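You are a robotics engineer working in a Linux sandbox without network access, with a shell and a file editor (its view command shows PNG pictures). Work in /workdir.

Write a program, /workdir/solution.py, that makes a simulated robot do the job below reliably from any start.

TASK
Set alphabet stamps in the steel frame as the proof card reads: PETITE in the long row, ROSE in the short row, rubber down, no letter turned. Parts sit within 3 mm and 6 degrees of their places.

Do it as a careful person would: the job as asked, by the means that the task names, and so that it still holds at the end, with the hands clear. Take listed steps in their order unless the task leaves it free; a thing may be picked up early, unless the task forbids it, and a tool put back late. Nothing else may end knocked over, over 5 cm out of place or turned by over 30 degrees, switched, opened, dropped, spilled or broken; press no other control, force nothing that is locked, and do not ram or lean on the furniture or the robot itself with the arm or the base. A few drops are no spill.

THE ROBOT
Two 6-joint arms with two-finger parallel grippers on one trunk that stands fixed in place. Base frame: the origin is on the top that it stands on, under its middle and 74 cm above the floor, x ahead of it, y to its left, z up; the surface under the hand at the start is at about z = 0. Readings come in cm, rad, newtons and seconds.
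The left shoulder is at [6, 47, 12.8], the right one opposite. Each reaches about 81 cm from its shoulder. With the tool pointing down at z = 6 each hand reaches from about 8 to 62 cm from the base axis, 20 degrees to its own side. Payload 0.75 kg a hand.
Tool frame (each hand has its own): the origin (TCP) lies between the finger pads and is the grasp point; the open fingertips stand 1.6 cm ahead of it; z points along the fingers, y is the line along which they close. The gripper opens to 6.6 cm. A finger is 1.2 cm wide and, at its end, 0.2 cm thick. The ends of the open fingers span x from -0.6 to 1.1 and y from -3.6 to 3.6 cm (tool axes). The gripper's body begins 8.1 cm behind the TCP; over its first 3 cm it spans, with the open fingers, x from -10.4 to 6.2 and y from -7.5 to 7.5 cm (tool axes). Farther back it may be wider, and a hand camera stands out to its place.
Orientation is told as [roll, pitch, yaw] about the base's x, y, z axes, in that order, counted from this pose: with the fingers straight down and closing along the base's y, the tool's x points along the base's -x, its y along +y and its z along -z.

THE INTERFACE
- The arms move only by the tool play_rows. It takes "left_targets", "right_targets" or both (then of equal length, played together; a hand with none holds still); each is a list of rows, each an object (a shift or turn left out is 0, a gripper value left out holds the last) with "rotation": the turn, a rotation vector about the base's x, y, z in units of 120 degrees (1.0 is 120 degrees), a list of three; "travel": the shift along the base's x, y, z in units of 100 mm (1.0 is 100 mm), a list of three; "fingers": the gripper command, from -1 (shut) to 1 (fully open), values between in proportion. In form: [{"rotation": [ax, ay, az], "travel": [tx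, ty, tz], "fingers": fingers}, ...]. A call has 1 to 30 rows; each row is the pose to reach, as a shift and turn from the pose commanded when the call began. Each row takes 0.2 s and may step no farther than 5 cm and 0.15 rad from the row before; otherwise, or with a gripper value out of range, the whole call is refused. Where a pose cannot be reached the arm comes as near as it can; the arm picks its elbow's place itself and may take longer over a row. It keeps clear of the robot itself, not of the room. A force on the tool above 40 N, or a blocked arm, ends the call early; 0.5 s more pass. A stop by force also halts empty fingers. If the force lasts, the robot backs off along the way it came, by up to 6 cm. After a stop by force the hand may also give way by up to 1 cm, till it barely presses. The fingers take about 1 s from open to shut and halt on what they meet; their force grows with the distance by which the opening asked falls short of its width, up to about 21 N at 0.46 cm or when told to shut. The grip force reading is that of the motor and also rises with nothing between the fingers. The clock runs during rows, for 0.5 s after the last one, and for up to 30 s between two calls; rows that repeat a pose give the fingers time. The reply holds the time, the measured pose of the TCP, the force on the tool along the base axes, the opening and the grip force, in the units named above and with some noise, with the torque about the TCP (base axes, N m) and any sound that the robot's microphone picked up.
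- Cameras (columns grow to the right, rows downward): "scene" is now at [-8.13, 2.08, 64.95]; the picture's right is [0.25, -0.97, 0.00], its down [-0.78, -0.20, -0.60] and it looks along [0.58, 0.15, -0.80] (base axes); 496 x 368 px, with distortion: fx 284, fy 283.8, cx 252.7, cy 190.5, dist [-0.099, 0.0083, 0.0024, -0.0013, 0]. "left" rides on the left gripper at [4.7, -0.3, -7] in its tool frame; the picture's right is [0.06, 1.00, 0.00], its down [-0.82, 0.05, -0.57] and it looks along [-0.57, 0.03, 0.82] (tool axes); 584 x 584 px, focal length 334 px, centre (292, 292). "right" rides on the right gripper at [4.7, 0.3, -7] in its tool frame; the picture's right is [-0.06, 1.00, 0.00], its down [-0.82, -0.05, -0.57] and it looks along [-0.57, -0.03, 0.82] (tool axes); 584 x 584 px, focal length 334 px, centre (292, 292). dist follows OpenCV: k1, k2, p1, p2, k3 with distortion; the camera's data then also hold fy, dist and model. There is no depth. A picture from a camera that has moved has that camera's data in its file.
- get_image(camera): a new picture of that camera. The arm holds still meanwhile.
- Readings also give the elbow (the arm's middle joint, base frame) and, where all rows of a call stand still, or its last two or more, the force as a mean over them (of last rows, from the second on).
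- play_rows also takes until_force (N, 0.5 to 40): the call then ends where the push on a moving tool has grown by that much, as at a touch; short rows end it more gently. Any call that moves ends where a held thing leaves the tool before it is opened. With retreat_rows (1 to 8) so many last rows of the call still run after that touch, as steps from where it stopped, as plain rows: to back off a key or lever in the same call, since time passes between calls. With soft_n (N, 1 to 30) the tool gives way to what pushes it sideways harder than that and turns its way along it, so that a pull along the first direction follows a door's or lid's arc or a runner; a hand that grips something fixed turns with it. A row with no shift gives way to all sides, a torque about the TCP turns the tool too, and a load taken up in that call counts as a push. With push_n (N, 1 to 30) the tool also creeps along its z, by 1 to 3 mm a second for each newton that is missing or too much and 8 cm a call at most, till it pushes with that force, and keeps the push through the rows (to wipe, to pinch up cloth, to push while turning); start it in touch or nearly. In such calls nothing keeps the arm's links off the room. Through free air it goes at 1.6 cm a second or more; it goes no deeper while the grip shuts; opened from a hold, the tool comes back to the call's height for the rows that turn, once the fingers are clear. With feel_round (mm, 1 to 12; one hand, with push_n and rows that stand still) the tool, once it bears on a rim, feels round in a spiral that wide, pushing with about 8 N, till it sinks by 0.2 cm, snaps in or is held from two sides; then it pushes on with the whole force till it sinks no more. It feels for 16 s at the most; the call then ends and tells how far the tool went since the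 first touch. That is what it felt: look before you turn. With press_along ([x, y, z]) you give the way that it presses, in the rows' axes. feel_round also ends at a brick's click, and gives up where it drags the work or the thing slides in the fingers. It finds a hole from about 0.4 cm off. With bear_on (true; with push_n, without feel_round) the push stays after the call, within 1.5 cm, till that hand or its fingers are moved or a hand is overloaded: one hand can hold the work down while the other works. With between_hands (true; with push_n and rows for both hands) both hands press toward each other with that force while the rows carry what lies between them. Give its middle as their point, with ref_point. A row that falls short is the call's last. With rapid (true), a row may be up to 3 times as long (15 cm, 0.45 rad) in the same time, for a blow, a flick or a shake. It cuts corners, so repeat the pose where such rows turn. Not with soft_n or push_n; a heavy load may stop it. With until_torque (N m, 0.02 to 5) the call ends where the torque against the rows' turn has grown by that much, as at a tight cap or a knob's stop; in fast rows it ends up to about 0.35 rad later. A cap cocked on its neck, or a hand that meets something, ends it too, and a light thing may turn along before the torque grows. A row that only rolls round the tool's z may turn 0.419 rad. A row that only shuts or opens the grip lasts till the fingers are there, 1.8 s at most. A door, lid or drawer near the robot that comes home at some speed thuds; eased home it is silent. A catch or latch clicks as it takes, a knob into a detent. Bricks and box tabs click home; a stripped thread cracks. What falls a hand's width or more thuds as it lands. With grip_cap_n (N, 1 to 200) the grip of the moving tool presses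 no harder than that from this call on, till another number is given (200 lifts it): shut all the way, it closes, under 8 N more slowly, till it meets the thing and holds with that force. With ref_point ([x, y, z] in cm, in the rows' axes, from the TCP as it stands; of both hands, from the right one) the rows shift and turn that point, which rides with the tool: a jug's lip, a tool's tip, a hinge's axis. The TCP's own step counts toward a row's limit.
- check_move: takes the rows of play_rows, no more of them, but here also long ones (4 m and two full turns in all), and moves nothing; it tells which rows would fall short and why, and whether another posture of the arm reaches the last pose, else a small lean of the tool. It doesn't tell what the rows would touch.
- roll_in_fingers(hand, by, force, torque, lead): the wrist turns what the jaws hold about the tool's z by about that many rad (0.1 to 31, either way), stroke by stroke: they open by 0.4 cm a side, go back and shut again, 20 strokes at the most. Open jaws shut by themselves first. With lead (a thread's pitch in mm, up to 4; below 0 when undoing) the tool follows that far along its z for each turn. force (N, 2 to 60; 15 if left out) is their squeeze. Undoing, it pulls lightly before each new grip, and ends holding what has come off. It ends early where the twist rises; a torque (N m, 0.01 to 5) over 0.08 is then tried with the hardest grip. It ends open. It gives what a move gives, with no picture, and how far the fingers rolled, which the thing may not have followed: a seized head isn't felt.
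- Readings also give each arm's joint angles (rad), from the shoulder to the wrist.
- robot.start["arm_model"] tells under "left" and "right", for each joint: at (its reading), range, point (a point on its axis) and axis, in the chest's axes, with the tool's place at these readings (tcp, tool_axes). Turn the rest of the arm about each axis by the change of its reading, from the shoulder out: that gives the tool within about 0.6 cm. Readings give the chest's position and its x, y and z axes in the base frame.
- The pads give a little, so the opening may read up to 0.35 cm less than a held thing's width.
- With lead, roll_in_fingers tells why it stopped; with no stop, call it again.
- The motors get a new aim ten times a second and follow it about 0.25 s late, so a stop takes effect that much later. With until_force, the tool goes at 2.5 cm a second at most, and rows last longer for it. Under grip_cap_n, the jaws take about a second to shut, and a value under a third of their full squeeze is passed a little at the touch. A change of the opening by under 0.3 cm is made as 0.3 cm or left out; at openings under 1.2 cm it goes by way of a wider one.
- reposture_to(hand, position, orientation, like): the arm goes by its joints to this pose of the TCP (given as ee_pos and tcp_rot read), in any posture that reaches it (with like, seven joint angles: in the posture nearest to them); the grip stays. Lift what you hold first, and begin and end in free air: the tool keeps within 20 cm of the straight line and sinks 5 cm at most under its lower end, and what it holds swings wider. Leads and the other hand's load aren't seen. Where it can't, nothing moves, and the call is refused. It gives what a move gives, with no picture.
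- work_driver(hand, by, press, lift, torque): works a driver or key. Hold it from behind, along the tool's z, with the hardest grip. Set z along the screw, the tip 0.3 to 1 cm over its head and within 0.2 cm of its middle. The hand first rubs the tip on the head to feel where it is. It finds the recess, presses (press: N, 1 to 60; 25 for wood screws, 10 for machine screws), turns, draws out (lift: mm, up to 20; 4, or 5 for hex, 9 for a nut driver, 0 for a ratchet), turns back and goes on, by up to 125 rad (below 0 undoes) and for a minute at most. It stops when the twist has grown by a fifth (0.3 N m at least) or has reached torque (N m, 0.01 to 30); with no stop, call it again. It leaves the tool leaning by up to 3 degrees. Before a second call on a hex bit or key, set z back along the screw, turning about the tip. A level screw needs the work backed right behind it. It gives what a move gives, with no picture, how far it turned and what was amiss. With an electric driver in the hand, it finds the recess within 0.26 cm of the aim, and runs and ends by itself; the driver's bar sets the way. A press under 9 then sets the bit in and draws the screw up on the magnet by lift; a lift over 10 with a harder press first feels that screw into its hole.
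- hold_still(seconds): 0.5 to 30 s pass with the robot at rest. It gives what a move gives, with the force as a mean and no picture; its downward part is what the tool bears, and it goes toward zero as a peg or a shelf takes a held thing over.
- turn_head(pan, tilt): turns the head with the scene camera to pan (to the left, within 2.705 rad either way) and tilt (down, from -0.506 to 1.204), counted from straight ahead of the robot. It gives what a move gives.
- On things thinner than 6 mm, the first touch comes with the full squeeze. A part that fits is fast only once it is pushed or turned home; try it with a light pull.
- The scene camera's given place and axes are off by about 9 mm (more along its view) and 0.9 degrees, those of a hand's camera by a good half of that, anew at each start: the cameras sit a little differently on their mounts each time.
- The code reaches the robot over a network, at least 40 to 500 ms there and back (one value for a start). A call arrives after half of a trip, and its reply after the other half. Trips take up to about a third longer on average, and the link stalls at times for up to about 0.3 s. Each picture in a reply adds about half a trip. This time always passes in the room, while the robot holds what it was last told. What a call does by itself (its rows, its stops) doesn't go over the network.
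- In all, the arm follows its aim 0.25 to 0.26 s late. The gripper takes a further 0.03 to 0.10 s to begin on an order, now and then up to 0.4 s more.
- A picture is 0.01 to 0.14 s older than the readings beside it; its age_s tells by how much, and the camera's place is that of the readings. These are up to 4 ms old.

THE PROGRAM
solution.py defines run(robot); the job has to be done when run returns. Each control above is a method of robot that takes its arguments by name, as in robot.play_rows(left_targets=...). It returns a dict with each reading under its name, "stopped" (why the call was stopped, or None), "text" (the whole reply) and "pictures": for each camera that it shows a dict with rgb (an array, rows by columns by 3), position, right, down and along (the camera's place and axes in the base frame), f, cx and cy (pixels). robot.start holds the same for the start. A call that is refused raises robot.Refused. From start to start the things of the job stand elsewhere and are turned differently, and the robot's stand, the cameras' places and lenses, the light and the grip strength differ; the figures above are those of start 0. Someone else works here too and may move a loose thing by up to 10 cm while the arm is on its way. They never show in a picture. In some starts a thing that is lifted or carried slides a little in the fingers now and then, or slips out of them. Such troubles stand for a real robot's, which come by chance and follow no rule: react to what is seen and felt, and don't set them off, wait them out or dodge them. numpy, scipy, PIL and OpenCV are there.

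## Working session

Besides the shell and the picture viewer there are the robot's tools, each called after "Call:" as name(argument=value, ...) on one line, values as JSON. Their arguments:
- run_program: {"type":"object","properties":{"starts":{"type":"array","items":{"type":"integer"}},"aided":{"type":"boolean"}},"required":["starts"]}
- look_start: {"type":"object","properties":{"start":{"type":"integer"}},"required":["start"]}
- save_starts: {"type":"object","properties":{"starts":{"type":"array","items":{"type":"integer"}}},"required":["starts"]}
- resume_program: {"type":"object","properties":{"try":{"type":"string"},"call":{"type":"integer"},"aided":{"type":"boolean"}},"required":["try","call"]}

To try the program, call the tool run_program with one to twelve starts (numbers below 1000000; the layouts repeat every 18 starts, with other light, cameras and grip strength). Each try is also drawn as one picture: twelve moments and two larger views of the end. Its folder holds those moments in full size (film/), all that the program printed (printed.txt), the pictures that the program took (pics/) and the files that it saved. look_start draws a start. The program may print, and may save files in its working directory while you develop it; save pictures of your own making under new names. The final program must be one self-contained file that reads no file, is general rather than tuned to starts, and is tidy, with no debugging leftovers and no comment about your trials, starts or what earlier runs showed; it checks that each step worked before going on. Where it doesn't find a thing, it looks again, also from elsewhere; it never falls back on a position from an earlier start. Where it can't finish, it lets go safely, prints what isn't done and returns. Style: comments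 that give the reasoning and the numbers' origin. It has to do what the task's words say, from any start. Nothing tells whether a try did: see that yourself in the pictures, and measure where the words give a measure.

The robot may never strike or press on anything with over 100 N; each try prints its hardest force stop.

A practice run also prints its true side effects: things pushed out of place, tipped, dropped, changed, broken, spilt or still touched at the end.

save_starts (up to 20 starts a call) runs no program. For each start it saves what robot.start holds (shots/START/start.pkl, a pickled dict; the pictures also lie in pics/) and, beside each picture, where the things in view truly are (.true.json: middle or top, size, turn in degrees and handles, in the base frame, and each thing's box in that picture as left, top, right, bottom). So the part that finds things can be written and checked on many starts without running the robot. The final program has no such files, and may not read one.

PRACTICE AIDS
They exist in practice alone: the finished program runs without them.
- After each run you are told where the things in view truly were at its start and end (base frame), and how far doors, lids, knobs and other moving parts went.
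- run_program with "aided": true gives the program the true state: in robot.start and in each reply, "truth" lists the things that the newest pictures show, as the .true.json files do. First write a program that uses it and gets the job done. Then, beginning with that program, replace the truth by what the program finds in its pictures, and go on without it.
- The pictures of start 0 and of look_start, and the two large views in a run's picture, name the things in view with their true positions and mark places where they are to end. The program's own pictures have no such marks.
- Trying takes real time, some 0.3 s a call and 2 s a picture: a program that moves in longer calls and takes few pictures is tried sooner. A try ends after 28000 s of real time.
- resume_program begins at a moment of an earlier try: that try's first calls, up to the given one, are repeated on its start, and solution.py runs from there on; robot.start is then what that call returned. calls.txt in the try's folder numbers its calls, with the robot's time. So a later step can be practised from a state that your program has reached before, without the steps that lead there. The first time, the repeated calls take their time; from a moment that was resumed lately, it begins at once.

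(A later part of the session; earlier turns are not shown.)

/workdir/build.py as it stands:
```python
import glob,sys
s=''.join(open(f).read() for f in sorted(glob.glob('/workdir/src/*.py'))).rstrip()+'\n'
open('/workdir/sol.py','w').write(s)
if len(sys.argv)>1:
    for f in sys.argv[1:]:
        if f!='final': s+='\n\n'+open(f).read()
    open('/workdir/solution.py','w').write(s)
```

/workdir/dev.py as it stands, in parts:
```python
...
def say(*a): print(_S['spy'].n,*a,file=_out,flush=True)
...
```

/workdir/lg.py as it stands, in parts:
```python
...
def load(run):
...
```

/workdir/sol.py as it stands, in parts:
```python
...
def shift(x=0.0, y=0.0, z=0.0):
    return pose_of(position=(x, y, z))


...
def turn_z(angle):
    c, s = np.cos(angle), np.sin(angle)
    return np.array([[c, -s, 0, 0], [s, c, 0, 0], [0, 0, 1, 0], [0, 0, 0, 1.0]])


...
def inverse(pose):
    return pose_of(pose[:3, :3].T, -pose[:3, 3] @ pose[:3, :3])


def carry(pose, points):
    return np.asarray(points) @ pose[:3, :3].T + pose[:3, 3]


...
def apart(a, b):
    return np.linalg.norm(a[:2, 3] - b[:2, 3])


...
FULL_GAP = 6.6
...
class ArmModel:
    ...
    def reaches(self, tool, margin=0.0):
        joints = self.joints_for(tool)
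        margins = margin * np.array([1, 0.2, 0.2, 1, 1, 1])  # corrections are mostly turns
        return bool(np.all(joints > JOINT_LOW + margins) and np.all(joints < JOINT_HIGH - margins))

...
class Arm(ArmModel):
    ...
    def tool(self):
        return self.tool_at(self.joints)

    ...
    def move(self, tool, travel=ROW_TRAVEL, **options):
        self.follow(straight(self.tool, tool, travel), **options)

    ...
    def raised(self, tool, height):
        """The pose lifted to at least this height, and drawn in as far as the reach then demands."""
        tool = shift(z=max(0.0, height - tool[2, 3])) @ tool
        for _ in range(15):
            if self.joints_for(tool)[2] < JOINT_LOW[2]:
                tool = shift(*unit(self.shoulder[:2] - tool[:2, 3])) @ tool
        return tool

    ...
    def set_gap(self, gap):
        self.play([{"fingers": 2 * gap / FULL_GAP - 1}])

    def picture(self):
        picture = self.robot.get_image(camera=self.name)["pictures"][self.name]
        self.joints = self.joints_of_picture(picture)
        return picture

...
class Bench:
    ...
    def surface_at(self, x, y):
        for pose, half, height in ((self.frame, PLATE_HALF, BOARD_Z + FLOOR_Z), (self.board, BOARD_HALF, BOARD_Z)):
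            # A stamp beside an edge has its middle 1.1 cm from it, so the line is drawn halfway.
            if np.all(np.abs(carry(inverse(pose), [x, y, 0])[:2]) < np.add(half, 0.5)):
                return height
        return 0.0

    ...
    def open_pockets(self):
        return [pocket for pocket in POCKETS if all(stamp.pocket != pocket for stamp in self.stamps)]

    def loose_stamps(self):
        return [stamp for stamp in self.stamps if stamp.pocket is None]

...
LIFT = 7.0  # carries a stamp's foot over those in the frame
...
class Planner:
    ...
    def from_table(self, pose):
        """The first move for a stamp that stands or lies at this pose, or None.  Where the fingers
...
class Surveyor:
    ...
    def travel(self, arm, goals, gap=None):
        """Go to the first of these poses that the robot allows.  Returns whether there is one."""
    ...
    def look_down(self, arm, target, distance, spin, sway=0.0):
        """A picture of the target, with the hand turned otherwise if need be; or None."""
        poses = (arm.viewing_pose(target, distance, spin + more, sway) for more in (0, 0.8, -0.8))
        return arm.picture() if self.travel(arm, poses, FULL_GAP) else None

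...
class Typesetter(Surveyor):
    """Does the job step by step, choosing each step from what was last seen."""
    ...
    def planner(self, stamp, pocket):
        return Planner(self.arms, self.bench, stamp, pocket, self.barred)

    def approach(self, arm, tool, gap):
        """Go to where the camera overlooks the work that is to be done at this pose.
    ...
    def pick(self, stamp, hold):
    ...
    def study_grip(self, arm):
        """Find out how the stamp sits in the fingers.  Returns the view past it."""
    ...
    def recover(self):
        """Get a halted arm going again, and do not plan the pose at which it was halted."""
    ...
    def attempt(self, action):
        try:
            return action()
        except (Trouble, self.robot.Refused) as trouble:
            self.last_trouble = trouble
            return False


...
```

```bash
cd /workdir && export OMP_NUM_THREADS=1 OPENBLAS_NUM_THREADS=1 && python3 -c "
import lg
d=lg.load('019_start49')
last={}
for e in d['pics']:
    for t in e['truth'] or []:
        if t['name'] in ('letter l stamp','letter s stamp','steel stamp frame','letter b stamp'):
            k=(t['centre'][0],t['centre'][1],t['yaw'])
            l=last.get(t['name'])
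            if l is None or abs(k[0]-l[0])+abs(k[1]-l[1])>.5: print(e['n'],t['name'],t['centre'],t['yaw'],t['tilt'],e['by'][:5]); last[t['name']]=k
" | head -50; awk '$1>=960 && $1<=1160' runs/019_start49/log.txt | cut -c1-170
```

```text
10 steel stamp frame [28.5, 4.3, 1.8] -4.0 0 ['scene', 'overview', 'step', 'step', 'attempt']
10 letter s stamp [42.7, 25.1, 2.9] 78.0 0 ['scene', 'overview', 'step', 'step', 'attempt']
10 letter b stamp [26.0, 28.0, 2.9] 81.0 0 ['scene', 'overview', 'step', 'step', 'attempt']
10 letter l stamp [26.0, 22.0, 2.9] 7.0 0 ['scene', 'overview', 'step', 'step', 'attempt']
138 letter l stamp [27.5, 22.2, 2.9] 66.0 0 ['picture', 'look', 'study_grip', 'deliver', 'step']
893 letter s stamp [29.7, 2.3, 12.4] -4.0 0 ['picture', 'look', 'study_grip', 'deliver', 'step']
898 letter s stamp [13.6, 24.0, 12.2] 0.0 2 ['picture', 'look', 'study_grip', 'deliver', 'step']
925 letter s stamp [29.7, 2.2, 12.6] -4.0 1 ['picture', 'look', 'study_grip', 'deliver', 'step']
929 letter s stamp [30.8, 1.8, 7.0] -4.0 3 ['picture', 'look', 'check_grip', 'foot', 'goes_in']
931 letter s stamp [30.7, 2.3, 7.0] -4.0 2 ['picture', 'look', 'check_grip', 'foot', 'insert']
937 letter s stamp [31.3, 2.5, 6.3] -3.0 3 ['picture', 'look', 'check_grip', 'foot', 'goes_in']
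939 letter s stamp [30.7, 2.5, 7.0] -3.0 2 ['picture', 'look', 'check_grip', 'foot', 'insert']
941 letter s stamp [31.3, 2.5, 6.2] -3.0 3 ['picture', 'look', 'check_grip', 'foot', 'goes_in']
947 letter s stamp [30.7, 2.5, 6.9] -3.0 3 ['picture', 'look', 'check_grip', 'foot', 'insert']
949 letter s stamp [31.3, 2.4, 6.0] -3.0 4 ['picture', 'look', 'check_grip', 'foot', 'goes_in']
952 letter s stamp [30.7, 2.3, 13.4] -3.0 3 ['picture', 'look', 'study_grip', 'deliver', 'step']
956 letter s stamp [15.9, 20.0, 12.4] -1.0 1 ['picture', 'look', 'study_grip', 'deliver', 'step']
984 letter s stamp [29.8, 2.2, 12.6] -4.0 0 ['picture', 'look', 'study_grip', 'deliver', 'step']
986 letter s stamp [29.7, 1.8, 7.5] -4.0 1 ['picture', 'look', 'check_grip', 'foot', 'insert']
988 letter s stamp [31.0, 1.8, 6.5] -4.0 5 ['picture', 'look', 'check_grip', 'foot', 'goes_in']
994 letter s stamp [30.2, 2.1, 12.6] -5.0 0 ['picture', 'look', 'study_grip', 'deliver', 'step']
996 letter s stamp [29.0, 1.3, 7.5] -4.0 2 ['picture', 'look', 'check_grip', 'foot', 'insert']
1016 letter s stamp [29.3, 1.5, 14.2] -5.0 3 ['picture', 'look', 'study_grip', 'deliver', 'step']
1020 letter s stamp [30.0, 2.1, 12.7] -5.0 0 ['picture', 'look', 'study_grip', 'deliver', 'step']
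1025 letter s stamp [32.5, 47.0, 22.6] -180.0 2 ['scene', 'overview', 'sight_frame', 'deliver', 'step']
1031 letter s stamp [30.1, 1.8, 12.7] -4.0 1 ['picture', 'look', 'study_grip', 'deliver', 'step']
1036 letter s stamp [32.4, 46.9, 22.6] -180.0 2 ['scene', 'overview', 'sight_frame', 'deliver', 'step']
1042 letter s stamp [30.1, 2.0, 12.7] -4.0 0 ['picture', 'look', 'study_grip', 'deliver', 'step']
1047 letter s stamp [32.5, 47.0, 22.6] -180.0 2 ['scene', 'overview', 'sight_frame', 'deliver', 'step']
1055 letter s stamp [31.5, 38.1, 2.9] 178.0 0 ['picture', 'look', 'release', 'put_aside', 'step']
1072 letter s stamp [29.8, 2.1, 12.5] -4.0 0 ['picture', 'look', 'study_grip', 'deliver', 'step']
1077 letter s stamp [32.4, 47.1, 22.4] -180.0 0 ['scene', 'overview', 'sight_frame', 'deliver', 'step']
1083 letter s stamp [29.8, 2.0, 12.5] -5.0 0 ['picture', 'look', 'study_grip', 'deliver', 'step']
1088 letter s stamp [32.4, 47.1, 22.4] -180.0 0 ['scene', 'overview', 'sight_frame', 'deliver', 'step']
1094 letter s stamp [29.8, 2.0, 12.5] -5.0 0 ['picture', 'look', 'study_grip', 'deliver', 'step']
1099 letter s stamp [32.4, 47.0, 22.3] -180.0 0 ['scene', 'overview', 'sight_frame', 'deliver', 'step']
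1105 letter s stamp [29.8, 1.9, 12.5] -4.0 0 ['picture', 'look', 'study_grip', 'deliver', 'step']
1133 letter s stamp [29.3, 2.0, 7.5] -5.0 2 ['picture', 'look', 'check_grip', 'foot', 'insert']
1156 letter s stamp [13.8, 24.1, 2.3] 180.0 0 ['picture', 'look', 'release', 'put_aside', 'step']
964   left S(16.0,20.0,2.1|0|0) off [ 0.25  0.36 -1.83] LOOSE
964 INSPECT None(19.3,14.9,1.1|-109|90)
967   read P(19.3,14.9,1.1|3|89) 16.8
971 PICK S(16.0,20.0,2.1|0|0) left gap 3.4 pitch 0 lean 0
980   grip [ 0.04  0.06 -0.7 ] [0.05 0.04 0.22] 2.09
984   grip [-0.36  0.12 -0.44] [0.04 0.14 0.01] 2.09
984 INSERT S left [ 1.3 -2.3] turn 0 cam +1
986     foot [ 1.64 -3.14 36.72] rot [-0.8 -0.5  0.4] sh 0.85 n 119 F [3.1, -1.9, 11.7]
988 TROUBLE Trouble the stamp has moved in the fingers ['deliver', 'insert', 'goes_in', 'foot', 'check_grip']
990   grip [-0.01  3.1   0.46] [ 0.82 -0.08 -0.66] 2.09
994   grip [ 0.41 -0.    0.5 ] [-0.   -0.16 -0.02] 2.09
994 INSERT S left [ 1.3 -2.3] turn 0 cam +1
996     foot [-4.3  -8.9  37.16] rot [-1.6 -0.6 -0. ] sh 0.71 n 106 F [1.4, -4.7, 12.8]
998     foot [-3.54 -9.72 36.94] rot [-2.4 -1.1  0. ] sh 0.72 n 108 F [-1.6, 2.3, 22.3]
1000     foot [-3.54 -8.97 37.08] rot [-1.8 -0.7 -0.2] sh 0.72 n 106 F [-2.1, 3.2, 7.6]
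1002     foot [-2.99 -9.17 36.83] rot [-2.5 -1.2 -0.1] sh 0.68 n 102 F [-3.8, 4.3, 21.7]
1004     foot [-2.96 -8.89 36.96] rot [-2.1 -1.1 -0.2] sh 0.70 n 105 F [-1.9, 3.8, 8.3]
1006     foot [-2.47 -9.22 36.72] rot [-2.4 -1.3 -0.3] sh 0.70 n 104 F [-2.3, 1.7, 23.4]
1008     foot [-2.71 -8.17 36.61] rot [-2.  -1.  -0.3] sh 0.69 n 103 F [-1.1, -0.2, 10.7]
1010     foot [-2.36 -8.44 36.31] rot [-2.8 -1.5 -0.1] sh 0.72 n 106 F [-5.1, 6.5, 19.9]
1012     foot [-2.09 -8.32 36.5 ] rot [-2.1 -1.  -0.5] sh 0.72 n 105 F [-4.9, 4.4, 9.4]
1014 TROUBLE Trouble the stamp has moved in the fingers ['deliver', 'insert', 'goes_in', 'foot', 'check_grip']
1016   grip [-0.18 -1.57 -0.62] [-0.4   0.14 -0.85] 2.09
1020   grip [0.11 0.14 0.04] [-0.09 -0.05  0.18] 2.09
1020 OVERVIEW
1025 TROUBLE Trouble the frame was not where it had been ['deliver', 'sight_frame']
1026   grip [-0.33  0.21  0.29] [-0.17  0.14  0.22] 2.09
1031   grip [ 0.41 -0.35  0.11] [ 0.25 -0.16 -0.37] 2.09
1031 OVERVIEW
1036 TROUBLE Trouble the frame was not where it had been ['deliver', 'sight_frame']
1037   grip [-0.41  0.38  0.01] [-0.29  0.17  0.4 ] 2.09
1042   grip [ 0.38 -0.27  0.14] [ 0.17 -0.14 -0.24] 2.09
1042 OVERVIEW
1047 TROUBLE Trouble the frame was not where it had been ['deliver', 'sight_frame']
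1050   release [0. 0. 0.] [0. 0. 0.]
1055   left S(31.7,38.2,3.1|178|0) off [-1.5   0.7   0.06] LOOSE
1058 PICK S(31.7,38.2,3.1|178|0) left gap 3.4 pitch 0 lean 0
1067   grip [ 0.22  0.15 -0.64] [-0.44 -0.02 -0.11] 2.09
1072   grip [-0.2   0.18 -0.11] [-0.3   0.11  0.51] 2.09
1072 OVERVIEW
1077 TROUBLE Trouble the frame was not where it had been ['deliver', 'sight_frame']
1078   grip [-0.35  0.14  0.15] [-0.16  0.15  0.23] 2.09
1083   grip [ 0.41 -0.1  -0.09] [ 0.14 -0.17 -0.22] 2.09
1083 OVERVIEW
1088 TROUBLE Trouble the frame was not where it had been ['deliver', 'sight_frame']
1089   grip [-0.42  0.07  0.13] [-0.14  0.16  0.17] 2.09
1094   grip [ 0.41 -0.11 -0.03] [ 0.11 -0.15 -0.18] 2.09
1094 OVERVIEW
1099 TROUBLE Trouble the frame was not where it had been ['deliver', 'sight_frame']
1100   grip [-0.46  0.1   0.09] [-0.17  0.17  0.22] 2.09
1105   grip [ 0.36 -0.13 -0.25] [ 0.18 -0.15 -0.29] 2.09
1105 INSERT S left [ 1.3 -2.3] turn 0 cam +1
1107     foot [-0.44 -1.42 36.56] rot [-1.3 -0.6 -0.4] sh 0.74 n 103 F [-0.6, 1.2, 15.0]
1109     foot [ 1.44 -3.71 36.25] rot [-2.2 -1.6 -0. ] sh 0.74 n 108 F [-2.4, 4.4, 24.9]
1111     foot [ 0.76 -3.45 36.06] rot [-2.1 -1.3  0.1] sh 0.75 n 108 F [-0.7, 1.7, 12.5]
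1113     foot [ 1.22 -4.6  35.85] rot [-2.5 -1.4 -0.1] sh 0.77 n 113 F [-1.4, 3.0, 25.5]
1115     foot [ 0.68 -3.02 35.69] rot [-2.1 -1.3 -0.1] sh 0.73 n 103 F [-0.9, 0.6, 12.9]
1117     foot [ 1.5  -4.56 35.28] rot [-2.8 -1.7 -0.1] sh 0.77 n 115 F [-2.2, 3.3, 23.4]
1119     foot [ 1.05 -1.71 35.33] rot [-2.1 -1.5 -0.1] sh 0.76 n 109 F [1.1, -1.0, 15.2]
1121     foot [ 1.35 -4.21 35.11] rot [-3.  -1.9  0.1] sh 0.78 n 118 F [0.8, 1.4, 26.1]
1123     foot [ 1.05  0.78 35.16] rot [-1.8 -1.3  0.2] sh 0.77 n 109 F [0.4, 2.5, 15.0]
1125 TROUBLE Trouble the stamp has moved in the fingers ['deliver', 'insert', 'goes_in', 'foot', 'check_grip']
1127   grip [-0.92 -1.51  0.01] [-0.14  0.09 -1.39] 2.09
1131   grip [ 0.08 -0.26  0.18] [-0.2  -0.01  0.15] 2.09
1131 INSERT S left [ 1.3 -2.3] turn 0 cam +1
1133     foot [-3.44 -0.8  36.81] rot [-1.9 -0.8 -0.1] sh 0.77 n 112 F [-0.8, 0.7, 17.9]
1135     foot [-2.27 -6.1  35.98] rot [-3.3 -1.7 -0.3] sh 0.77 n 114 F [-2.7, 2.3, 24.5]
1137     foot [-2.16 -0.46 36.07] rot [-2.1 -1.4 -0.5] sh 0.78 n 113 F [-1.2, 1.7, 16.2]
1139     foot [-1.57 -5.01 35.65] rot [-3.3 -1.9 -0.3] sh 0.77 n 117 F [-2.7, 0.6, 27.5]
1141     foot [-1.45  0.65 35.54] rot [-2.  -1.3 -0.4] sh 0.75 n 108 F [-4.6, 4.1, 15.8]
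1143     foot [-0.76 -4.97 35.38] rot [-3.3 -1.8 -0.5] sh 0.78 n 119 F [-3.4, 3.8, 26.9]
1145     foot [-0.86 -1.37 35.4 ] rot [-2.6 -1.6 -0.5] sh 0.77 n 116 F [-0.8, 0.4, 17.7]
1147 TROUBLE Trouble the stamp has moved in the fingers ['deliver', 'insert', 'goes_in', 'foot', 'check_grip']
1151   release [0. 0. 0.] [0. 0. 0.]
1156   left S(14.0,24.1,2.4|179|0) off [ 1.61  1.77 -0.06] LOOSE
1156 INJECT move P(19.3,14.9,1.1|2|90) [16.63 14.13]
1159 PICK None(12.0,6.2,1.1|155|88) left gap 3.4 pitch 50 lean 38
1160   UPDATE gone ['P(16.6,14.1,1.1|27|90)'] new ['None(19.4,14.9,1.1|3|89)']
```

```bash
cd /workdir && export OMP_NUM_THREADS=1 OPENBLAS_NUM_THREADS=1 && cp -r src keep/src_019 && cat > drops.py <<'EOF'
# practice only: set a few stamps, then drop others over the frame and take pictures of how they lie
def _run(robot):
    job=Typesetter(robot); r=np.random.default_rng(int(abs(sum(robot.start['left_ee_pos']))*1000)); k=int(r.integers(0,8)); b=job.bench
    for _ in range(60):
        job.attempt(job.step)
        if b.stamps and not job.held and 10-len(b.open_pockets())>=k: break
    def drop():
        st=[s for s in b.loose_stamps() if s.upright and b.surface_at(*s.pose[:2,3])<1 and apart(s.pose,b.frame)>12]
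        r.shuffle(st)
        for s in st:
            m=job.planner(s,b.open_pockets()[0]).from_table(s.pose)
            if m and job.approach(m.hold.arm,s.pose@inverse(m.hold.grip),m.hold.gap): break
        else: return
        arm=m.hold.arm; job.pick(s,m.hold); arm.move(shift(z=LIFT)@arm.tool,2.5); job.study_grip(arm)
        goals=(b.frame@shift(r.uniform(-9,9),r.uniform(-5.5,6),r.uniform(9,12))@turn_z(r.uniform(-3.2,3.2))@inverse(arm.grip) for _ in range(200))
        job.travel(arm,(g for g in goals if arm.reaches(g)))
        say('INJECT drop',s.letter,(arm.tool@arm.grip)[:3,3]); arm.set_gap(2.8); arm.set_gap(FULL_GAP); job.held=arm.grip=None
        arm.move(arm.raised(arm.tool,16)); arm.picture()
        mid=carry(b.frame,[0,0,3])
        job.look_down(arm,mid+[*r.uniform(-6,6,2),0],29,0.0); job.look_down(arm,mid,20,1.6,0.3)
    for _ in range(4):
        job.recover(); job.attempt(drop)
    job.attempt(job.withdraw)
EOF
python3 build.py dev.py drops.py
```

```text
(no output)
```

Call:
run_program(starts=[1,2,4,8,9,13,17,22,26,27,35,38], aided=true)

```text
start 1: the program ran to its end; ended at 243 s after 193 calls; force stops 0; side effects: none; picture: runs/020_start1/film.png
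truly, at the start (base frame, cm): steel stamp frame middle [29.4, -3.0, 1.8], turned -90.0 degrees; letter p stamp middle [38.0, 12.0, 2.9], turned 90.0 degrees; letter e stamp middle [47.2, -25.5, 2.9], turned 123.0 degrees; letter t stamp middle [40.8, 26.6, 2.9], turned 28.0 degrees; letter i stamp middle [43.4, -16.8, 2.9], turned 165.0 degrees; letter t stamp middle [20.6, 12.2, 2.9], turned -37.0 degrees; letter e stamp middle [37.5, -25.0, 2.9], turned 64.0 degrees; letter r stamp middle [18.0, 33.4, 2.3], turned 77.0 degrees; letter o stamp middle [16.2, -26.9, 2.3], turned 73.0 degrees; letter s stamp middle [45.1, 14.8, 2.9], turned -51.0 degrees; letter e stamp middle [21.5, -21.6, 2.9], turned -9.0 degrees; letter q stamp middle [26.0, -24.0, 2.9], turned 89.0 degrees; napkin middle [54.9, 58.5, 2.5], its own corners [[57.9, 67.7, 0.2], [52.7, 61.9, 1.0], [56.8, 46.8, 0.0], [61.9, 49.4, 4.8]], 18% lying open; letter c stamp middle [32.0, -18.0, 2.9], turned 170.0 degrees; keepsake box middle [34.5, -65.0, 2.4], turned -90.0 degrees; letter f stamp middle [32.0, 18.0, 2.9], turned 84.0 degrees
truly, at the end (base frame, cm): steel stamp frame middle [29.4, -3.0, 1.8], turned -90.0 degrees; letter p stamp middle [28.4, -3.3, 4.1], turned -179.0 degrees; letter e stamp middle [47.2, -25.5, 2.9], turned 123.0 degrees; letter t stamp middle [29.1, 0.0, 4.0], turned -180.0 degrees; letter i stamp middle [43.4, -16.8, 2.9], turned 165.0 degrees; letter t stamp middle [27.5, -14.5, 2.0], turned 83.0 degrees; letter e stamp middle [18.5, -0.9, 1.4], turned 68.0 degrees; letter r stamp middle [18.0, 33.4, 2.3], turned 77.0 degrees; letter o stamp middle [16.2, -26.9, 2.3], turned 73.0 degrees; letter s stamp middle [45.1, 14.8, 2.9], turned -51.0 degrees; letter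 e stamp middle [21.5, -21.6, 2.9], turned -9.0 degrees; keepsake box middle [34.5, -65.0, 2.4], turned -90.0 degrees; letter q stamp middle [26.0, -24.0, 2.9], turned 89.0 degrees; napkin middle [54.9, 58.5, 2.5], its own corners [[57.9, 67.7, 0.2], [52.7, 61.9, 1.0], [56.8, 46.8, 0.0], [61.9, 49.4, 4.8]], 18% lying open; letter f stamp middle [32.0, 18.0, 2.9], turned 84.0 degrees; letter c stamp middle [32.0, -18.0, 2.9], turned 170.0 degrees

start 2: the program ran to its end; ended at 594 s after 483 calls; force stops 0; side effects: none; picture: runs/020_start2/film.png
truly, at the start (base frame, cm): steel stamp frame middle [29.4, 17.4, 1.8], turned -91.0 degrees; letter p stamp middle [47.8, 31.0, 2.9], turned -83.0 degrees; letter e stamp middle [38.2, -16.1, 2.9], turned 157.0 degrees; letter t stamp middle [42.8, 43.6, 2.9], turned 87.0 degrees; letter i stamp middle [44.9, -3.3, 2.9], turned 41.0 degrees; letter t stamp middle [34.0, 53.8, 2.9], turned 93.0 degrees; letter e stamp middle [44.5, -13.0, 2.9], turned -3.0 degrees; letter r stamp middle [22.0, 45.3, 2.9], turned 18.0 degrees; letter o stamp middle [13.4, -7.9, 2.3], turned -18.0 degrees; letter s stamp middle [38.3, 38.3, 2.9], turned -91.0 degrees; letter e stamp middle [39.9, -5.1, 2.9], turned 66.0 degrees; green craft board middle [35.0, 17.4, 0.3], turned -91.0 degrees; letter q stamp middle [25.6, -3.5, 2.9], turned 88.0 degrees; letter c stamp middle [31.7, 2.4, 2.9], turned 169.0 degrees; proof card middle [45.1, 17.2, 6.8], turned -91.0 degrees; letter l stamp middle [26.2, 32.5, 2.9], turned 6.0 degrees
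truly, at the end (base frame, cm): steel stamp frame middle [29.4, 17.4, 1.8], turned -91.0 degrees; letter p stamp middle [33.0, 23.8, 3.7], turned -91.0 degrees; letter e stamp middle [32.7, 10.9, 3.7], turned -91.0 degrees; letter t stamp middle [32.9, 18.7, 3.7], turned -91.0 degrees; letter i stamp middle [32.9, 16.1, 3.7], turned -91.0 degrees; letter t stamp middle [32.8, 13.5, 3.7], turned -91.0 degrees; letter e stamp middle [44.5, -13.0, 2.9], turned -3.0 degrees; letter r stamp middle [27.1, 21.3, 3.7], turned -91.0 degrees; letter o stamp middle [13.4, -7.9, 2.3], turned -18.0 degrees; letter s stamp middle [19.5, 22.6, 1.5], turned -27.0 degrees; letter e stamp middle [33.0, 21.2, 3.7], turned -91.0 degrees; keepsake box middle [34.5, -45.0, 2.4], turned -90.0 degrees; letter f stamp middle [32.3, 38.4, 2.9], turned 83.0 degrees; keepsake lid middle [59.0, -45.0, 1.9], turned -90.0 degrees; letter q stamp middle [30.2, 16.0, 4.9], turned -84.0 degrees; green craft board middle [35.0, 17.4, 0.3], turned -91.0 degrees

start 4: the program ran to its end; ended at 471 s after 353 calls; force stops 0; side effects: none; picture: runs/020_start4/film.png
truly, at the start (base frame, cm): steel stamp frame middle [29.4, 22.0, 1.8], turned -90.0 degrees; letter p stamp middle [40.5, 42.1, 2.9], turned 43.0 degrees; letter e stamp middle [33.4, -12.6, 2.9], turned 125.0 degrees; letter t stamp middle [42.4, 56.7, 2.9], turned -145.0 degrees; letter i stamp middle [45.5, 8.1, 2.9], turned 39.0 degrees; letter t stamp middle [46.8, 44.9, 2.9], turned -167.0 degrees; letter e stamp middle [26.9, 7.1, 2.9], turned -146.0 degrees; letter r stamp middle [28.3, 55.3, 2.9], turned 168.0 degrees; letter o stamp middle [23.5, -8.9, 2.9], turned 89.0 degrees; letter s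 stamp middle [47.2, 38.6, 2.9], turned 140.0 degrees; letter e stamp middle [39.8, -1.9, 2.9], turned -137.0 degrees; proof card middle [45.1, 22.0, 6.8], turned -90.0 degrees; letter q stamp middle [26.0, 1.0, 2.9], turned 89.0 degrees; letter f stamp middle [32.0, 43.0, 2.9], turned 84.0 degrees; green craft board middle [35.0, 22.0, 0.3], turned -90.0 degrees; letter l stamp middle [26.0, 37.0, 2.9], turned 7.0 degrees
truly, at the end (base frame, cm): steel stamp frame middle [29.4, 22.0, 1.8], turned -90.0 degrees; letter p stamp middle [32.9, 28.5, 3.7], turned -90.0 degrees; letter e stamp middle [33.4, -12.6, 2.9], turned 125.0 degrees; letter t stamp middle [32.9, 23.3, 3.7], turned -90.0 degrees; letter i stamp middle [32.9, 20.7, 3.7], turned -90.0 degrees; letter t stamp middle [32.9, 18.1, 3.7], turned -90.0 degrees; letter e stamp middle [32.9, 25.9, 3.7], turned -90.0 degrees; letter r stamp middle [28.3, 55.3, 2.9], turned 168.0 degrees; letter o stamp middle [32.4, 20.9, 7.1], turned -13.0 degrees; letter s stamp middle [30.0, 24.3, 3.3], turned -180.0 degrees; letter e stamp middle [39.8, -1.9, 2.9], turned -137.0 degrees; letter b stamp middle [26.0, 43.0, 2.9], turned 81.0 degrees; keepsake box middle [34.5, -40.0, 2.4], turned -90.0 degrees; letter f stamp middle [27.1, 30.7, 2.5], turned -122.0 degrees; letter l stamp middle [28.0, 20.1, 5.3], turned 138.0 degrees; proof card middle [45.1, 22.0, 6.8], turned -90.0 degrees

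start 8: the program ran to its end; ended at 455 s after 374 calls; force stops 0; side effects: none; picture: runs/020_start8/film.png
truly, at the start (base frame, cm): steel stamp frame middle [29.4, 7.0, 1.8], turned -90.0 degrees; letter p stamp middle [37.3, 21.4, 2.9], turned 14.0 degrees; letter e stamp middle [37.3, -27.5, 2.9], turned -63.0 degrees; letter t stamp middle [45.0, 36.7, 2.9], turned -136.0 degrees; letter i stamp middle [40.9, -14.0, 2.9], turned 28.0 degrees; letter t stamp middle [32.5, 34.8, 2.9], turned -109.0 degrees; letter e stamp middle [34.2, -18.0, 2.9], turned -101.0 degrees; letter r stamp middle [26.7, 39.3, 2.9], turned 95.0 degrees; letter o stamp middle [15.2, -21.7, 2.3], turned -169.0 degrees; letter s stamp middle [46.1, 27.7, 2.9], turned 16.0 degrees; letter e stamp middle [27.0, -6.9, 2.9], turned -170.0 degrees; proof card middle [45.1, 7.0, 6.8], turned -90.0 degrees; green craft board middle [35.0, 7.0, 0.3], turned -90.0 degrees; letter c stamp middle [32.0, -8.0, 2.9], turned 170.0 degrees; letter q stamp middle [26.0, -14.0, 2.9], turned 89.0 degrees; letter l stamp middle [26.0, 22.0, 2.9], turned 7.0 degrees
truly, at the end (base frame, cm): steel stamp frame middle [29.4, 7.0, 1.8], turned -90.0 degrees; letter p stamp middle [32.9, 13.5, 3.7], turned -90.0 degrees; letter e stamp middle [37.3, -27.5, 2.9], turned -63.0 degrees; letter t stamp middle [32.9, 3.1, 3.7], turned -90.0 degrees; letter i stamp middle [32.9, 5.7, 3.7], turned -90.0 degrees; letter t stamp middle [32.9, 8.3, 3.7], turned -90.0 degrees; letter e stamp middle [28.2, -1.2, 2.5], turned 177.0 degrees; letter r stamp middle [28.0, 15.5, 2.5], turned -98.0 degrees; letter o stamp middle [29.2, 5.6, 4.0], turned 90.0 degrees; letter s stamp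 middle [46.1, 27.7, 2.9], turned 16.0 degrees; letter e stamp middle [32.9, 10.9, 3.7], turned -90.0 degrees; keepsake box middle [34.5, -55.0, 2.4], turned -90.0 degrees; letter b stamp middle [26.0, 28.0, 2.9], turned 81.0 degrees; letter l stamp middle [26.0, 22.0, 2.9], turned 7.0 degrees; keepsake lid middle [59.0, -55.0, 1.9], turned -90.0 degrees; napkin middle [54.9, 68.5, 2.5], its own corners [[57.9, 77.7, 0.2], [52.7, 71.9, 1.0], [56.8, 56.8, 0.0], [61.9, 59.4, 4.8]], 18% lying open

start 9: the program ran to its end; ended at 250 s after 190 calls; force stops 0; side effects: none; picture: runs/020_start9/film.png
truly, at the start (base frame, cm): steel stamp frame middle [29.4, 7.0, 1.8], turned -90.0 degrees; letter p stamp middle [46.8, 23.8, 2.9], turned 75.0 degrees; letter e stamp middle [20.9, 20.4, 2.9], turned 46.0 degrees; letter t stamp middle [40.8, 36.7, 2.9], turned -116.0 degrees; letter i stamp middle [44.9, -11.4, 2.9], turned 137.0 degrees; letter t stamp middle [45.6, 32.0, 2.9], turned 81.0 degrees; letter e stamp middle [30.9, -18.3, 2.9], turned 82.0 degrees; letter r stamp middle [25.2, 37.5, 2.9], turned -155.0 degrees; letter o stamp middle [7.7, -16.0, 2.3], turned 41.0 degrees; letter s stamp middle [40.9, 24.4, 2.9], turned 95.0 degrees; letter e stamp middle [45.0, -17.1, 2.9], turned -140.0 degrees; letter q stamp middle [26.0, -14.0, 2.9], turned 89.0 degrees; proof card middle [45.1, 7.0, 6.8], turned -90.0 degrees; green craft board middle [35.0, 7.0, 0.3], turned -90.0 degrees; letter c stamp middle [32.0, -8.0, 2.9], turned 170.0 degrees; letter l stamp middle [26.0, 22.0, 2.9], turned 7.0 degrees
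truly, at the end (base frame, cm): steel stamp frame middle [29.4, 7.0, 1.8], turned -90.0 degrees; letter p stamp middle [46.8, 23.8, 2.9], turned 75.0 degrees; letter e stamp middle [20.9, 20.4, 2.9], turned 46.0 degrees; letter t stamp middle [40.8, 36.7, 2.9], turned -116.0 degrees; letter i stamp middle [44.9, -11.4, 2.9], turned 137.0 degrees; letter t stamp middle [45.6, 32.0, 2.9], turned 81.0 degrees; letter e stamp middle [25.9, 5.1, 5.3], turned 176.0 degrees; letter r stamp middle [25.2, 37.5, 2.9], turned -155.0 degrees; letter o stamp middle [7.7, -16.0, 2.3], turned 41.0 degrees; letter s stamp middle [40.9, 24.4, 2.9], turned 95.0 degrees; letter e stamp middle [0.9, 6.4, 1.1], turned 66.0 degrees; keepsake box middle [34.5, -55.0, 2.4], turned -90.0 degrees; letter l stamp middle [26.0, 22.0, 2.9], turned 7.0 degrees; keepsake lid middle [59.0, -55.0, 1.9], turned -90.0 degrees; napkin middle [54.9, 68.5, 2.5], its own corners [[57.9, 77.7, 0.2], [52.7, 71.9, 1.0], [56.8, 56.8, 0.0], [61.9, 59.4, 4.8]], 18% lying open; letter q stamp middle [26.0, -14.0, 2.9], turned 89.0 degrees

start 13: the program ran to its end; ended at 364 s after 328 calls; force stops 0; side effects: none; picture: runs/020_start13/film.png
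truly, at the start (base frame, cm): steel stamp frame middle [28.5, 4.3, 1.8], turned -4.0 degrees; letter p stamp middle [46.3, 27.2, 2.9], turned -1.0 degrees; letter e stamp middle [46.6, -24.9, 2.9], turned 80.0 degrees; letter t stamp middle [44.7, 32.2, 2.9], turned 57.0 degrees; letter i stamp middle [43.6, -9.1, 2.9], turned -116.0 degrees; letter t stamp middle [31.2, 41.5, 2.9], turned 7.0 degrees; letter e stamp middle [30.9, -12.2, 2.9], turned -90.0 degrees; letter r stamp middle [14.1, 31.0, 2.3], turned 27.0 degrees; letter o stamp middle [24.7, -26.1, 2.9], turned 8.0 degrees; letter s stamp middle [42.7, 25.1, 2.9], turned 78.0 degrees; letter e stamp middle [38.1, -15.0, 2.9], turned 99.0 degrees; napkin middle [54.9, 68.5, 2.5], its own corners [[57.9, 77.7, 0.2], [52.7, 71.9, 1.0], [56.8, 56.8, 0.0], [61.9, 59.4, 4.8]], 18% lying open; letter q stamp middle [26.0, -14.0, 2.9], turned 89.0 degrees; letter c stamp middle [32.0, -8.0, 2.9], turned 170.0 degrees; letter f stamp middle [32.0, 28.0, 2.9], turned 84.0 degrees; letter b stamp middle [26.0, 28.0, 2.9], turned 81.0 degrees
truly, at the end (base frame, cm): steel stamp frame middle [28.5, 4.3, 1.8], turned -4.0 degrees; letter p stamp middle [22.2, 8.2, 3.7], turned -4.0 degrees; letter e stamp middle [24.8, 8.0, 3.7], turned -4.0 degrees; letter t stamp middle [44.7, 32.2, 2.9], turned 57.0 degrees; letter i stamp middle [43.6, -9.1, 2.9], turned -116.0 degrees; letter t stamp middle [31.2, 41.5, 2.9], turned 7.0 degrees; letter e stamp middle [30.2, 3.9, 4.1], turned 179.0 degrees; letter r stamp middle [14.1, 31.0, 2.3], turned 27.0 degrees; letter o stamp middle [24.7, -26.1, 2.9], turned 8.0 degrees; letter s stamp middle [42.7, 25.1, 2.9], turned 78.0 degrees; letter e stamp middle [38.1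, -15.0, 2.9], turned 99.0 degrees; keepsake box middle [34.5, -55.0, 2.4], turned -90.0 degrees; letter b stamp middle [26.0, 28.0, 2.9], turned 81.0 degrees; keepsake lid middle [59.0, -55.0, 1.9], turned -90.0 degrees; letter l stamp middle [26.0, 17.6, 1.7], turned -176.0 degrees; napkin middle [54.9, 68.5, 2.5], its own corners [[57.9, 77.7, 0.2], [52.7, 71.9, 1.0], [56.8, 56.8, 0.0], [61.9, 59.4, 4.8]], 18% lying open

start 17: the program ran to its end; ended at 374 s after 351 calls; force stops 0; side effects: none; picture: runs/020_start17/film.png
truly, at the start (base frame, cm): steel stamp frame middle [29.4, 17.0, 1.8], turned -90.0 degrees; letter p stamp middle [40.0, 31.8, 2.9], turned -62.0 degrees; letter e stamp middle [21.5, -3.9, 2.9], turned -149.0 degrees; letter t stamp middle [38.9, 51.6, 2.9], turned -39.0 degrees; letter i stamp middle [44.9, 1.9, 2.9], turned -176.0 degrees; letter t stamp middle [41.3, 47.4, 2.9], turned 76.0 degrees; letter e stamp middle [32.3, -2.4, 2.9], turned -28.0 degrees; letter r stamp middle [24.1, 51.8, 2.9], turned 29.0 degrees; letter o stamp middle [21.6, -11.5, 2.9], turned -138.0 degrees; letter s stamp middle [36.4, 38.4, 2.9], turned -11.0 degrees; letter e stamp middle [35.3, -16.0, 2.9], turned 9.0 degrees; letter c stamp middle [32.0, 2.0, 2.9], turned 170.0 degrees; green craft board middle [35.0, 17.0, 0.3], turned -90.0 degrees; letter q stamp middle [26.0, -4.0, 2.9], turned 89.0 degrees; proof card middle [45.1, 17.0, 6.8], turned -90.0 degrees; letter l stamp middle [26.0, 32.0, 2.9], turned 7.0 degrees
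truly, at the end (base frame, cm): steel stamp frame middle [29.4, 17.0, 1.8], turned -90.0 degrees; letter p stamp middle [32.9, 23.5, 3.7], turned -90.0 degrees; letter e stamp middle [32.9, 20.9, 3.7], turned -90.0 degrees; letter t stamp middle [32.9, 18.3, 3.7], turned -90.0 degrees; letter i stamp middle [32.9, 15.7, 3.7], turned -90.0 degrees; letter t stamp middle [41.3, 47.4, 2.9], turned 76.0 degrees; letter e stamp middle [32.3, -2.4, 2.9], turned -28.0 degrees; letter r stamp middle [26.7, 25.6, 3.7], turned -22.0 degrees; letter o stamp middle [21.6, -11.5, 2.9], turned -138.0 degrees; letter s stamp middle [28.0, 22.1, 5.3], turned -104.0 degrees; letter e stamp middle [40.1, 4.2, 1.7], turned -130.0 degrees; keepsake box middle [34.5, -45.0, 2.4], turned -90.0 degrees; letter f stamp middle [32.0, 38.0, 2.9], turned 84.0 degrees; letter b stamp middle [26.0, 38.0, 2.9], turned 81.0 degrees; letter l stamp middle [26.0, 32.0, 2.9], turned 7.0 degrees; keepsake lid middle [59.0, -45.0, 1.9], turned -90.0 degrees

start 22: the program ran to its end; ended at 375 s after 252 calls; force stops 0; side effects: none; picture: runs/020_start22/film.png
truly, at the start (base frame, cm): steel stamp frame middle [29.4, 22.0, 1.8], turned -90.0 degrees; letter p stamp middle [40.5, 42.1, 2.9], turned 43.0 degrees; letter e stamp middle [33.4, -12.6, 2.9], turned 125.0 degrees; letter t stamp middle [42.4, 56.7, 2.9], turned -145.0 degrees; letter i stamp middle [45.5, 8.1, 2.9], turned 39.0 degrees; letter t stamp middle [46.8, 44.9, 2.9], turned -167.0 degrees; letter e stamp middle [26.9, 7.1, 2.9], turned -146.0 degrees; letter r stamp middle [28.3, 55.3, 2.9], turned 168.0 degrees; letter o stamp middle [23.5, -8.9, 2.9], turned 89.0 degrees; letter s stamp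 middle [47.2, 38.6, 2.9], turned 140.0 degrees; letter e stamp middle [39.8, -1.9, 2.9], turned -137.0 degrees; proof card middle [45.1, 22.0, 6.8], turned -90.0 degrees; green craft board middle [35.0, 22.0, 0.3], turned -90.0 degrees; letter q stamp middle [26.0, 1.0, 2.9], turned 89.0 degrees; letter c stamp middle [32.0, 7.0, 2.9], turned 170.0 degrees; letter l stamp middle [26.0, 37.0, 2.9], turned 7.0 degrees
truly, at the end (base frame, cm): steel stamp frame middle [29.4, 22.0, 1.8], turned -90.0 degrees; letter p stamp middle [32.9, 28.5, 3.7], turned -90.0 degrees; letter e stamp middle [29.7, 15.1, 3.7], turned 164.0 degrees; letter t stamp middle [42.4, 56.7, 2.9], turned -146.0 degrees; letter i stamp middle [45.5, 8.1, 2.9], turned 39.0 degrees; letter t stamp middle [46.8, 44.9, 2.9], turned -167.0 degrees; letter e stamp middle [32.9, 25.9, 3.7], turned -90.0 degrees; letter r stamp middle [28.3, 55.3, 2.9], turned 168.0 degrees; letter o stamp middle [23.5, -8.9, 2.9], turned 89.0 degrees; letter s stamp middle [47.2, 38.6, 2.9], turned 140.0 degrees; letter e stamp middle [39.8, -1.9, 2.9], turned -138.0 degrees; letter b stamp middle [26.0, 43.0, 2.9], turned 81.0 degrees; keepsake box middle [34.5, -40.0, 2.4], turned -90.0 degrees; letter l stamp middle [32.9, 26.1, 8.3], turned -5.0 degrees; proof card middle [45.1, 22.0, 6.8], turned -90.0 degrees; green craft board middle [35.0, 22.0, 0.3], turned -90.0 degrees

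start 26: the program ran to its end; ended at 601 s after 403 calls; force stops 0; side effects: none; picture: runs/020_start26/film.png
truly, at the start (base frame, cm): steel stamp frame middle [29.4, 7.0, 1.8], turned -90.0 degrees; letter p stamp middle [37.3, 21.4, 2.9], turned 14.0 degrees; letter e stamp middle [37.3, -27.5, 2.9], turned -63.0 degrees; letter t stamp middle [45.0, 36.7, 2.9], turned -136.0 degrees; letter i stamp middle [40.9, -14.0, 2.9], turned 28.0 degrees; letter t stamp middle [32.5, 34.8, 2.9], turned -109.0 degrees; letter e stamp middle [34.2, -18.0, 2.9], turned -101.0 degrees; letter r stamp middle [26.7, 39.3, 2.9], turned 95.0 degrees; letter o stamp middle [15.2, -21.7, 2.3], turned -169.0 degrees; letter s stamp middle [46.1, 27.7, 2.9], turned 16.0 degrees; letter e stamp middle [27.0, -6.9, 2.9], turned -170.0 degrees; napkin middle [54.9, 68.5, 2.5], its own corners [[58.0, 77.7, 0.2], [52.7, 71.9, 1.0], [56.8, 56.8, 0.0], [61.9, 59.4, 4.8]], 18% lying open; letter q stamp middle [26.0, -14.0, 2.9], turned 89.0 degrees; letter c stamp middle [32.0, -8.0, 2.9], turned 170.0 degrees; letter f stamp middle [32.0, 28.0, 2.9], turned 84.0 degrees; keepsake box middle [34.5, -55.0, 2.4], turned -90.0 degrees
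truly, at the end (base frame, cm): steel stamp frame middle [29.4, 7.0, 1.8], turned -90.0 degrees; letter p stamp middle [32.9, 13.5, 3.7], turned -90.0 degrees; letter e stamp middle [32.9, 0.5, 3.7], turned -90.0 degrees; letter t stamp middle [32.9, 8.3, 3.7], turned -90.0 degrees; letter i stamp middle [32.9, 5.7, 3.7], turned -90.0 degrees; letter t stamp middle [32.9, 3.1, 3.7], turned -90.0 degrees; letter e stamp middle [32.9, 10.9, 3.7], turned -90.0 degrees; letter r stamp middle [26.7, 39.3, 2.9], turned 95.0 degrees; letter o stamp middle [15.2, -21.7, 2.3], turned -169.0 degrees; letter s stamp middle [46.1, 27.7, 2.9], turned 16.0 degrees; letter e stamp middle [30.9, 21.9, 1.7], turned 180.0 degrees; keepsake box middle [34.5, -55.0, 2.4], turned -90.0 degrees; letter l stamp middle [26.0, 22.0, 2.9], turned 7.0 degrees; keepsake lid middle [59.0, -55.0, 1.9], turned -90.0 degrees; napkin middle [54.9, 68.5, 2.5], its own corners [[58.0, 77.7, 0.2], [52.7, 71.9, 1.0], [56.8, 56.8, 0.0], [61.9, 59.4, 4.8]], 18% lying open; letter q stamp middle [26.0, -14.0, 2.9], turned 89.0 degrees

start 27: the program ran to its end; ended at 494 s after 361 calls; force stops 0; side effects: none; picture: runs/020_start27/film.png
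truly, at the start (base frame, cm): steel stamp frame middle [29.4, 7.0, 1.8], turned -90.0 degrees; letter p stamp middle [46.8, 23.8, 2.9], turned 75.0 degrees; letter e stamp middle [20.9, 20.4, 2.9], turned 46.0 degrees; letter t stamp middle [40.8, 36.7, 2.9], turned -116.0 degrees; letter i stamp middle [44.9, -11.4, 2.9], turned 137.0 degrees; letter t stamp middle [45.6, 32.0, 2.9], turned 81.0 degrees; letter e stamp middle [30.9, -18.3, 2.9], turned 82.0 degrees; letter r stamp middle [25.2, 37.5, 2.9], turned -155.0 degrees; letter o stamp middle [7.7, -16.0, 2.3], turned 41.0 degrees; letter s stamp middle [40.9, 24.4, 2.9], turned 95.0 degrees; letter e stamp middle [45.0, -17.1, 2.9], turned -140.0 degrees; letter c stamp middle [32.0, -8.0, 2.9], turned 170.0 degrees; letter q stamp middle [26.0, -14.0, 2.9], turned 89.0 degrees; proof card middle [45.1, 7.0, 6.8], turned -90.0 degrees; green craft board middle [35.0, 7.0, 0.3], turned -90.0 degrees; letter l stamp middle [26.0, 22.0, 2.9], turned 7.0 degrees
truly, at the end (base frame, cm): steel stamp frame middle [29.4, 7.0, 1.8], turned -90.0 degrees; letter p stamp middle [32.9, 13.5, 3.7], turned -90.0 degrees; letter e stamp middle [32.9, 10.9, 3.7], turned -90.0 degrees; letter t stamp middle [32.9, 8.3, 3.7], turned -90.0 degrees; letter i stamp middle [32.9, 5.7, 3.7], turned -90.0 degrees; letter t stamp middle [45.6, 32.0, 2.9], turned 81.0 degrees; letter e stamp middle [30.9, -18.3, 2.9], turned 82.0 degrees; letter r stamp middle [25.2, 37.5, 2.9], turned -155.0 degrees; letter o stamp middle [7.7, -16.0, 2.3], turned 41.0 degrees; letter s stamp middle [40.9, 24.4, 2.9], turned 95.0 degrees; letter e stamp middle [37.8, 5.8, 2.9], turned 114.0 degrees; keepsake box middle [34.5, -55.0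, 2.4], turned -90.0 degrees; letter b stamp middle [26.0, 28.0, 2.9], turned 81.0 degrees; keepsake lid middle [59.0, -55.0, 1.9], turned -90.0 degrees; napkin middle [54.9, 68.5, 2.5], its own corners [[58.0, 77.7, 0.2], [52.7, 71.9, 1.0], [56.8, 56.8, 0.0], [61.9, 59.4, 4.8]], 18% lying open; letter c stamp middle [32.1, -8.0, 2.9], turned 168.0 degrees

start 35: the program ran to its end; ended at 253 s after 215 calls; force stops 0; side effects: none; picture: runs/020_start35/film.png
truly, at the start (base frame, cm): steel stamp frame middle [29.4, 17.0, 1.8], turned -90.0 degrees; letter p stamp middle [40.0, 31.8, 2.9], turned -62.0 degrees; letter e stamp middle [21.5, -3.9, 2.9], turned -149.0 degrees; letter t stamp middle [38.9, 51.6, 2.9], turned -39.0 degrees; letter i stamp middle [44.9, 1.9, 2.9], turned -176.0 degrees; letter t stamp middle [41.3, 47.4, 2.9], turned 76.0 degrees; letter e stamp middle [32.3, -2.4, 2.9], turned -28.0 degrees; letter r stamp middle [24.1, 51.8, 2.9], turned 29.0 degrees; letter o stamp middle [21.6, -11.5, 2.9], turned -138.0 degrees; letter s stamp middle [36.4, 38.4, 2.9], turned -11.0 degrees; letter e stamp middle [35.3, -16.0, 2.9], turned 9.0 degrees; letter q stamp middle [26.0, -4.0, 2.9], turned 89.0 degrees; letter c stamp middle [32.0, 2.0, 2.9], turned 170.0 degrees; green craft board middle [35.0, 17.0, 0.3], turned -90.0 degrees; proof card middle [45.1, 17.0, 6.8], turned -90.0 degrees; letter l stamp middle [26.0, 32.0, 2.9], turned 7.0 degrees
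truly, at the end (base frame, cm): steel stamp frame middle [29.4, 17.0, 1.8], turned -90.0 degrees; letter p stamp middle [32.9, 23.6, 3.7], turned -90.0 degrees; letter e stamp middle [21.5, -3.9, 2.9], turned -149.0 degrees; letter t stamp middle [38.9, 51.6, 2.9], turned -39.0 degrees; letter i stamp middle [44.9, 1.9, 2.9], turned -176.0 degrees; letter t stamp middle [25.9, 8.6, 2.5], turned -111.0 degrees; letter e stamp middle [32.3, -2.4, 2.9], turned -28.0 degrees; letter r stamp middle [24.1, 51.8, 2.9], turned 29.0 degrees; letter o stamp middle [21.6, -11.5, 2.9], turned -138.0 degrees; letter s stamp middle [36.4, 38.4, 2.9], turned -11.0 degrees; letter e stamp middle [35.3, -16.0, 2.9], turned 9.0 degrees; keepsake box middle [34.5, -45.0, 2.4], turned -90.0 degrees; letter l stamp middle [26.0, 32.0, 2.9], turned 7.0 degrees; letter b stamp middle [32.4, 21.0, 5.2], turned -172.0 degrees; keepsake lid middle [59.0, -45.0, 1.9], turned -90.0 degrees; green craft board middle [35.0, 17.0, 0.3], turned -90.0 degrees

start 38: the program ran to its end; ended at 343 s after 218 calls; force stops 0; side effects: none; picture: runs/020_start38/film.png
truly, at the start (base frame, cm): steel stamp frame middle [29.4, 17.5, 1.8], turned -91.0 degrees; letter p stamp middle [47.8, 31.1, 2.9], turned -83.0 degrees; letter e stamp middle [38.2, -16.1, 2.9], turned 157.0 degrees; letter t stamp middle [42.8, 43.6, 2.9], turned 87.0 degrees; letter i stamp middle [44.9, -3.3, 2.9], turned 41.0 degrees; letter t stamp middle [33.9, 53.8, 2.9], turned 93.0 degrees; letter e stamp middle [44.5, -13.0, 2.9], turned -3.0 degrees; letter r stamp middle [22.0, 45.3, 2.9], turned 18.0 degrees; letter o stamp middle [13.4, -7.9, 2.3], turned -18.0 degrees; letter s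 stamp middle [38.3, 38.3, 2.9], turned -91.0 degrees; letter e stamp middle [39.9, -5.1, 2.9], turned 66.0 degrees; letter c stamp middle [31.7, 2.4, 2.9], turned 169.0 degrees; proof card middle [45.1, 17.2, 6.8], turned -91.0 degrees; green craft board middle [35.0, 17.4, 0.3], turned -91.0 degrees; letter q stamp middle [25.6, -3.5, 2.9], turned 88.0 degrees; letter l stamp middle [26.2, 32.5, 2.9], turned 6.0 degrees
truly, at the end (base frame, cm): steel stamp frame middle [29.4, 17.4, 1.8], turned -91.0 degrees; letter p stamp middle [33.0, 23.9, 3.7], turned -91.0 degrees; letter e stamp middle [38.2, -16.2, 2.9], turned 157.0 degrees; letter t stamp middle [42.8, 43.6, 2.9], turned 87.0 degrees; letter i stamp middle [44.9, -3.3, 2.9], turned 41.0 degrees; letter t stamp middle [32.3, 21.3, 4.4], turned 68.0 degrees; letter e stamp middle [44.5, -13.0, 2.9], turned -3.0 degrees; letter r stamp middle [22.0, 45.3, 2.9], turned 18.0 degrees; letter o stamp middle [13.4, -7.9, 2.3], turned -18.0 degrees; letter s stamp middle [29.9, 16.2, 3.3], turned 179.0 degrees; letter e stamp middle [39.9, -5.1, 2.9], turned 66.0 degrees; keepsake box middle [34.5, -45.0, 2.4], turned -90.0 degrees; letter f stamp middle [32.3, 38.4, 2.9], turned 83.0 degrees; letter b stamp middle [26.3, 38.5, 2.9], turned 80.0 degrees; keepsake lid middle [59.0, -45.0, 1.9], turned -90.0 degrees; letter l stamp middle [39.1, 21.2, 1.7], turned -16.0 degrees
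```

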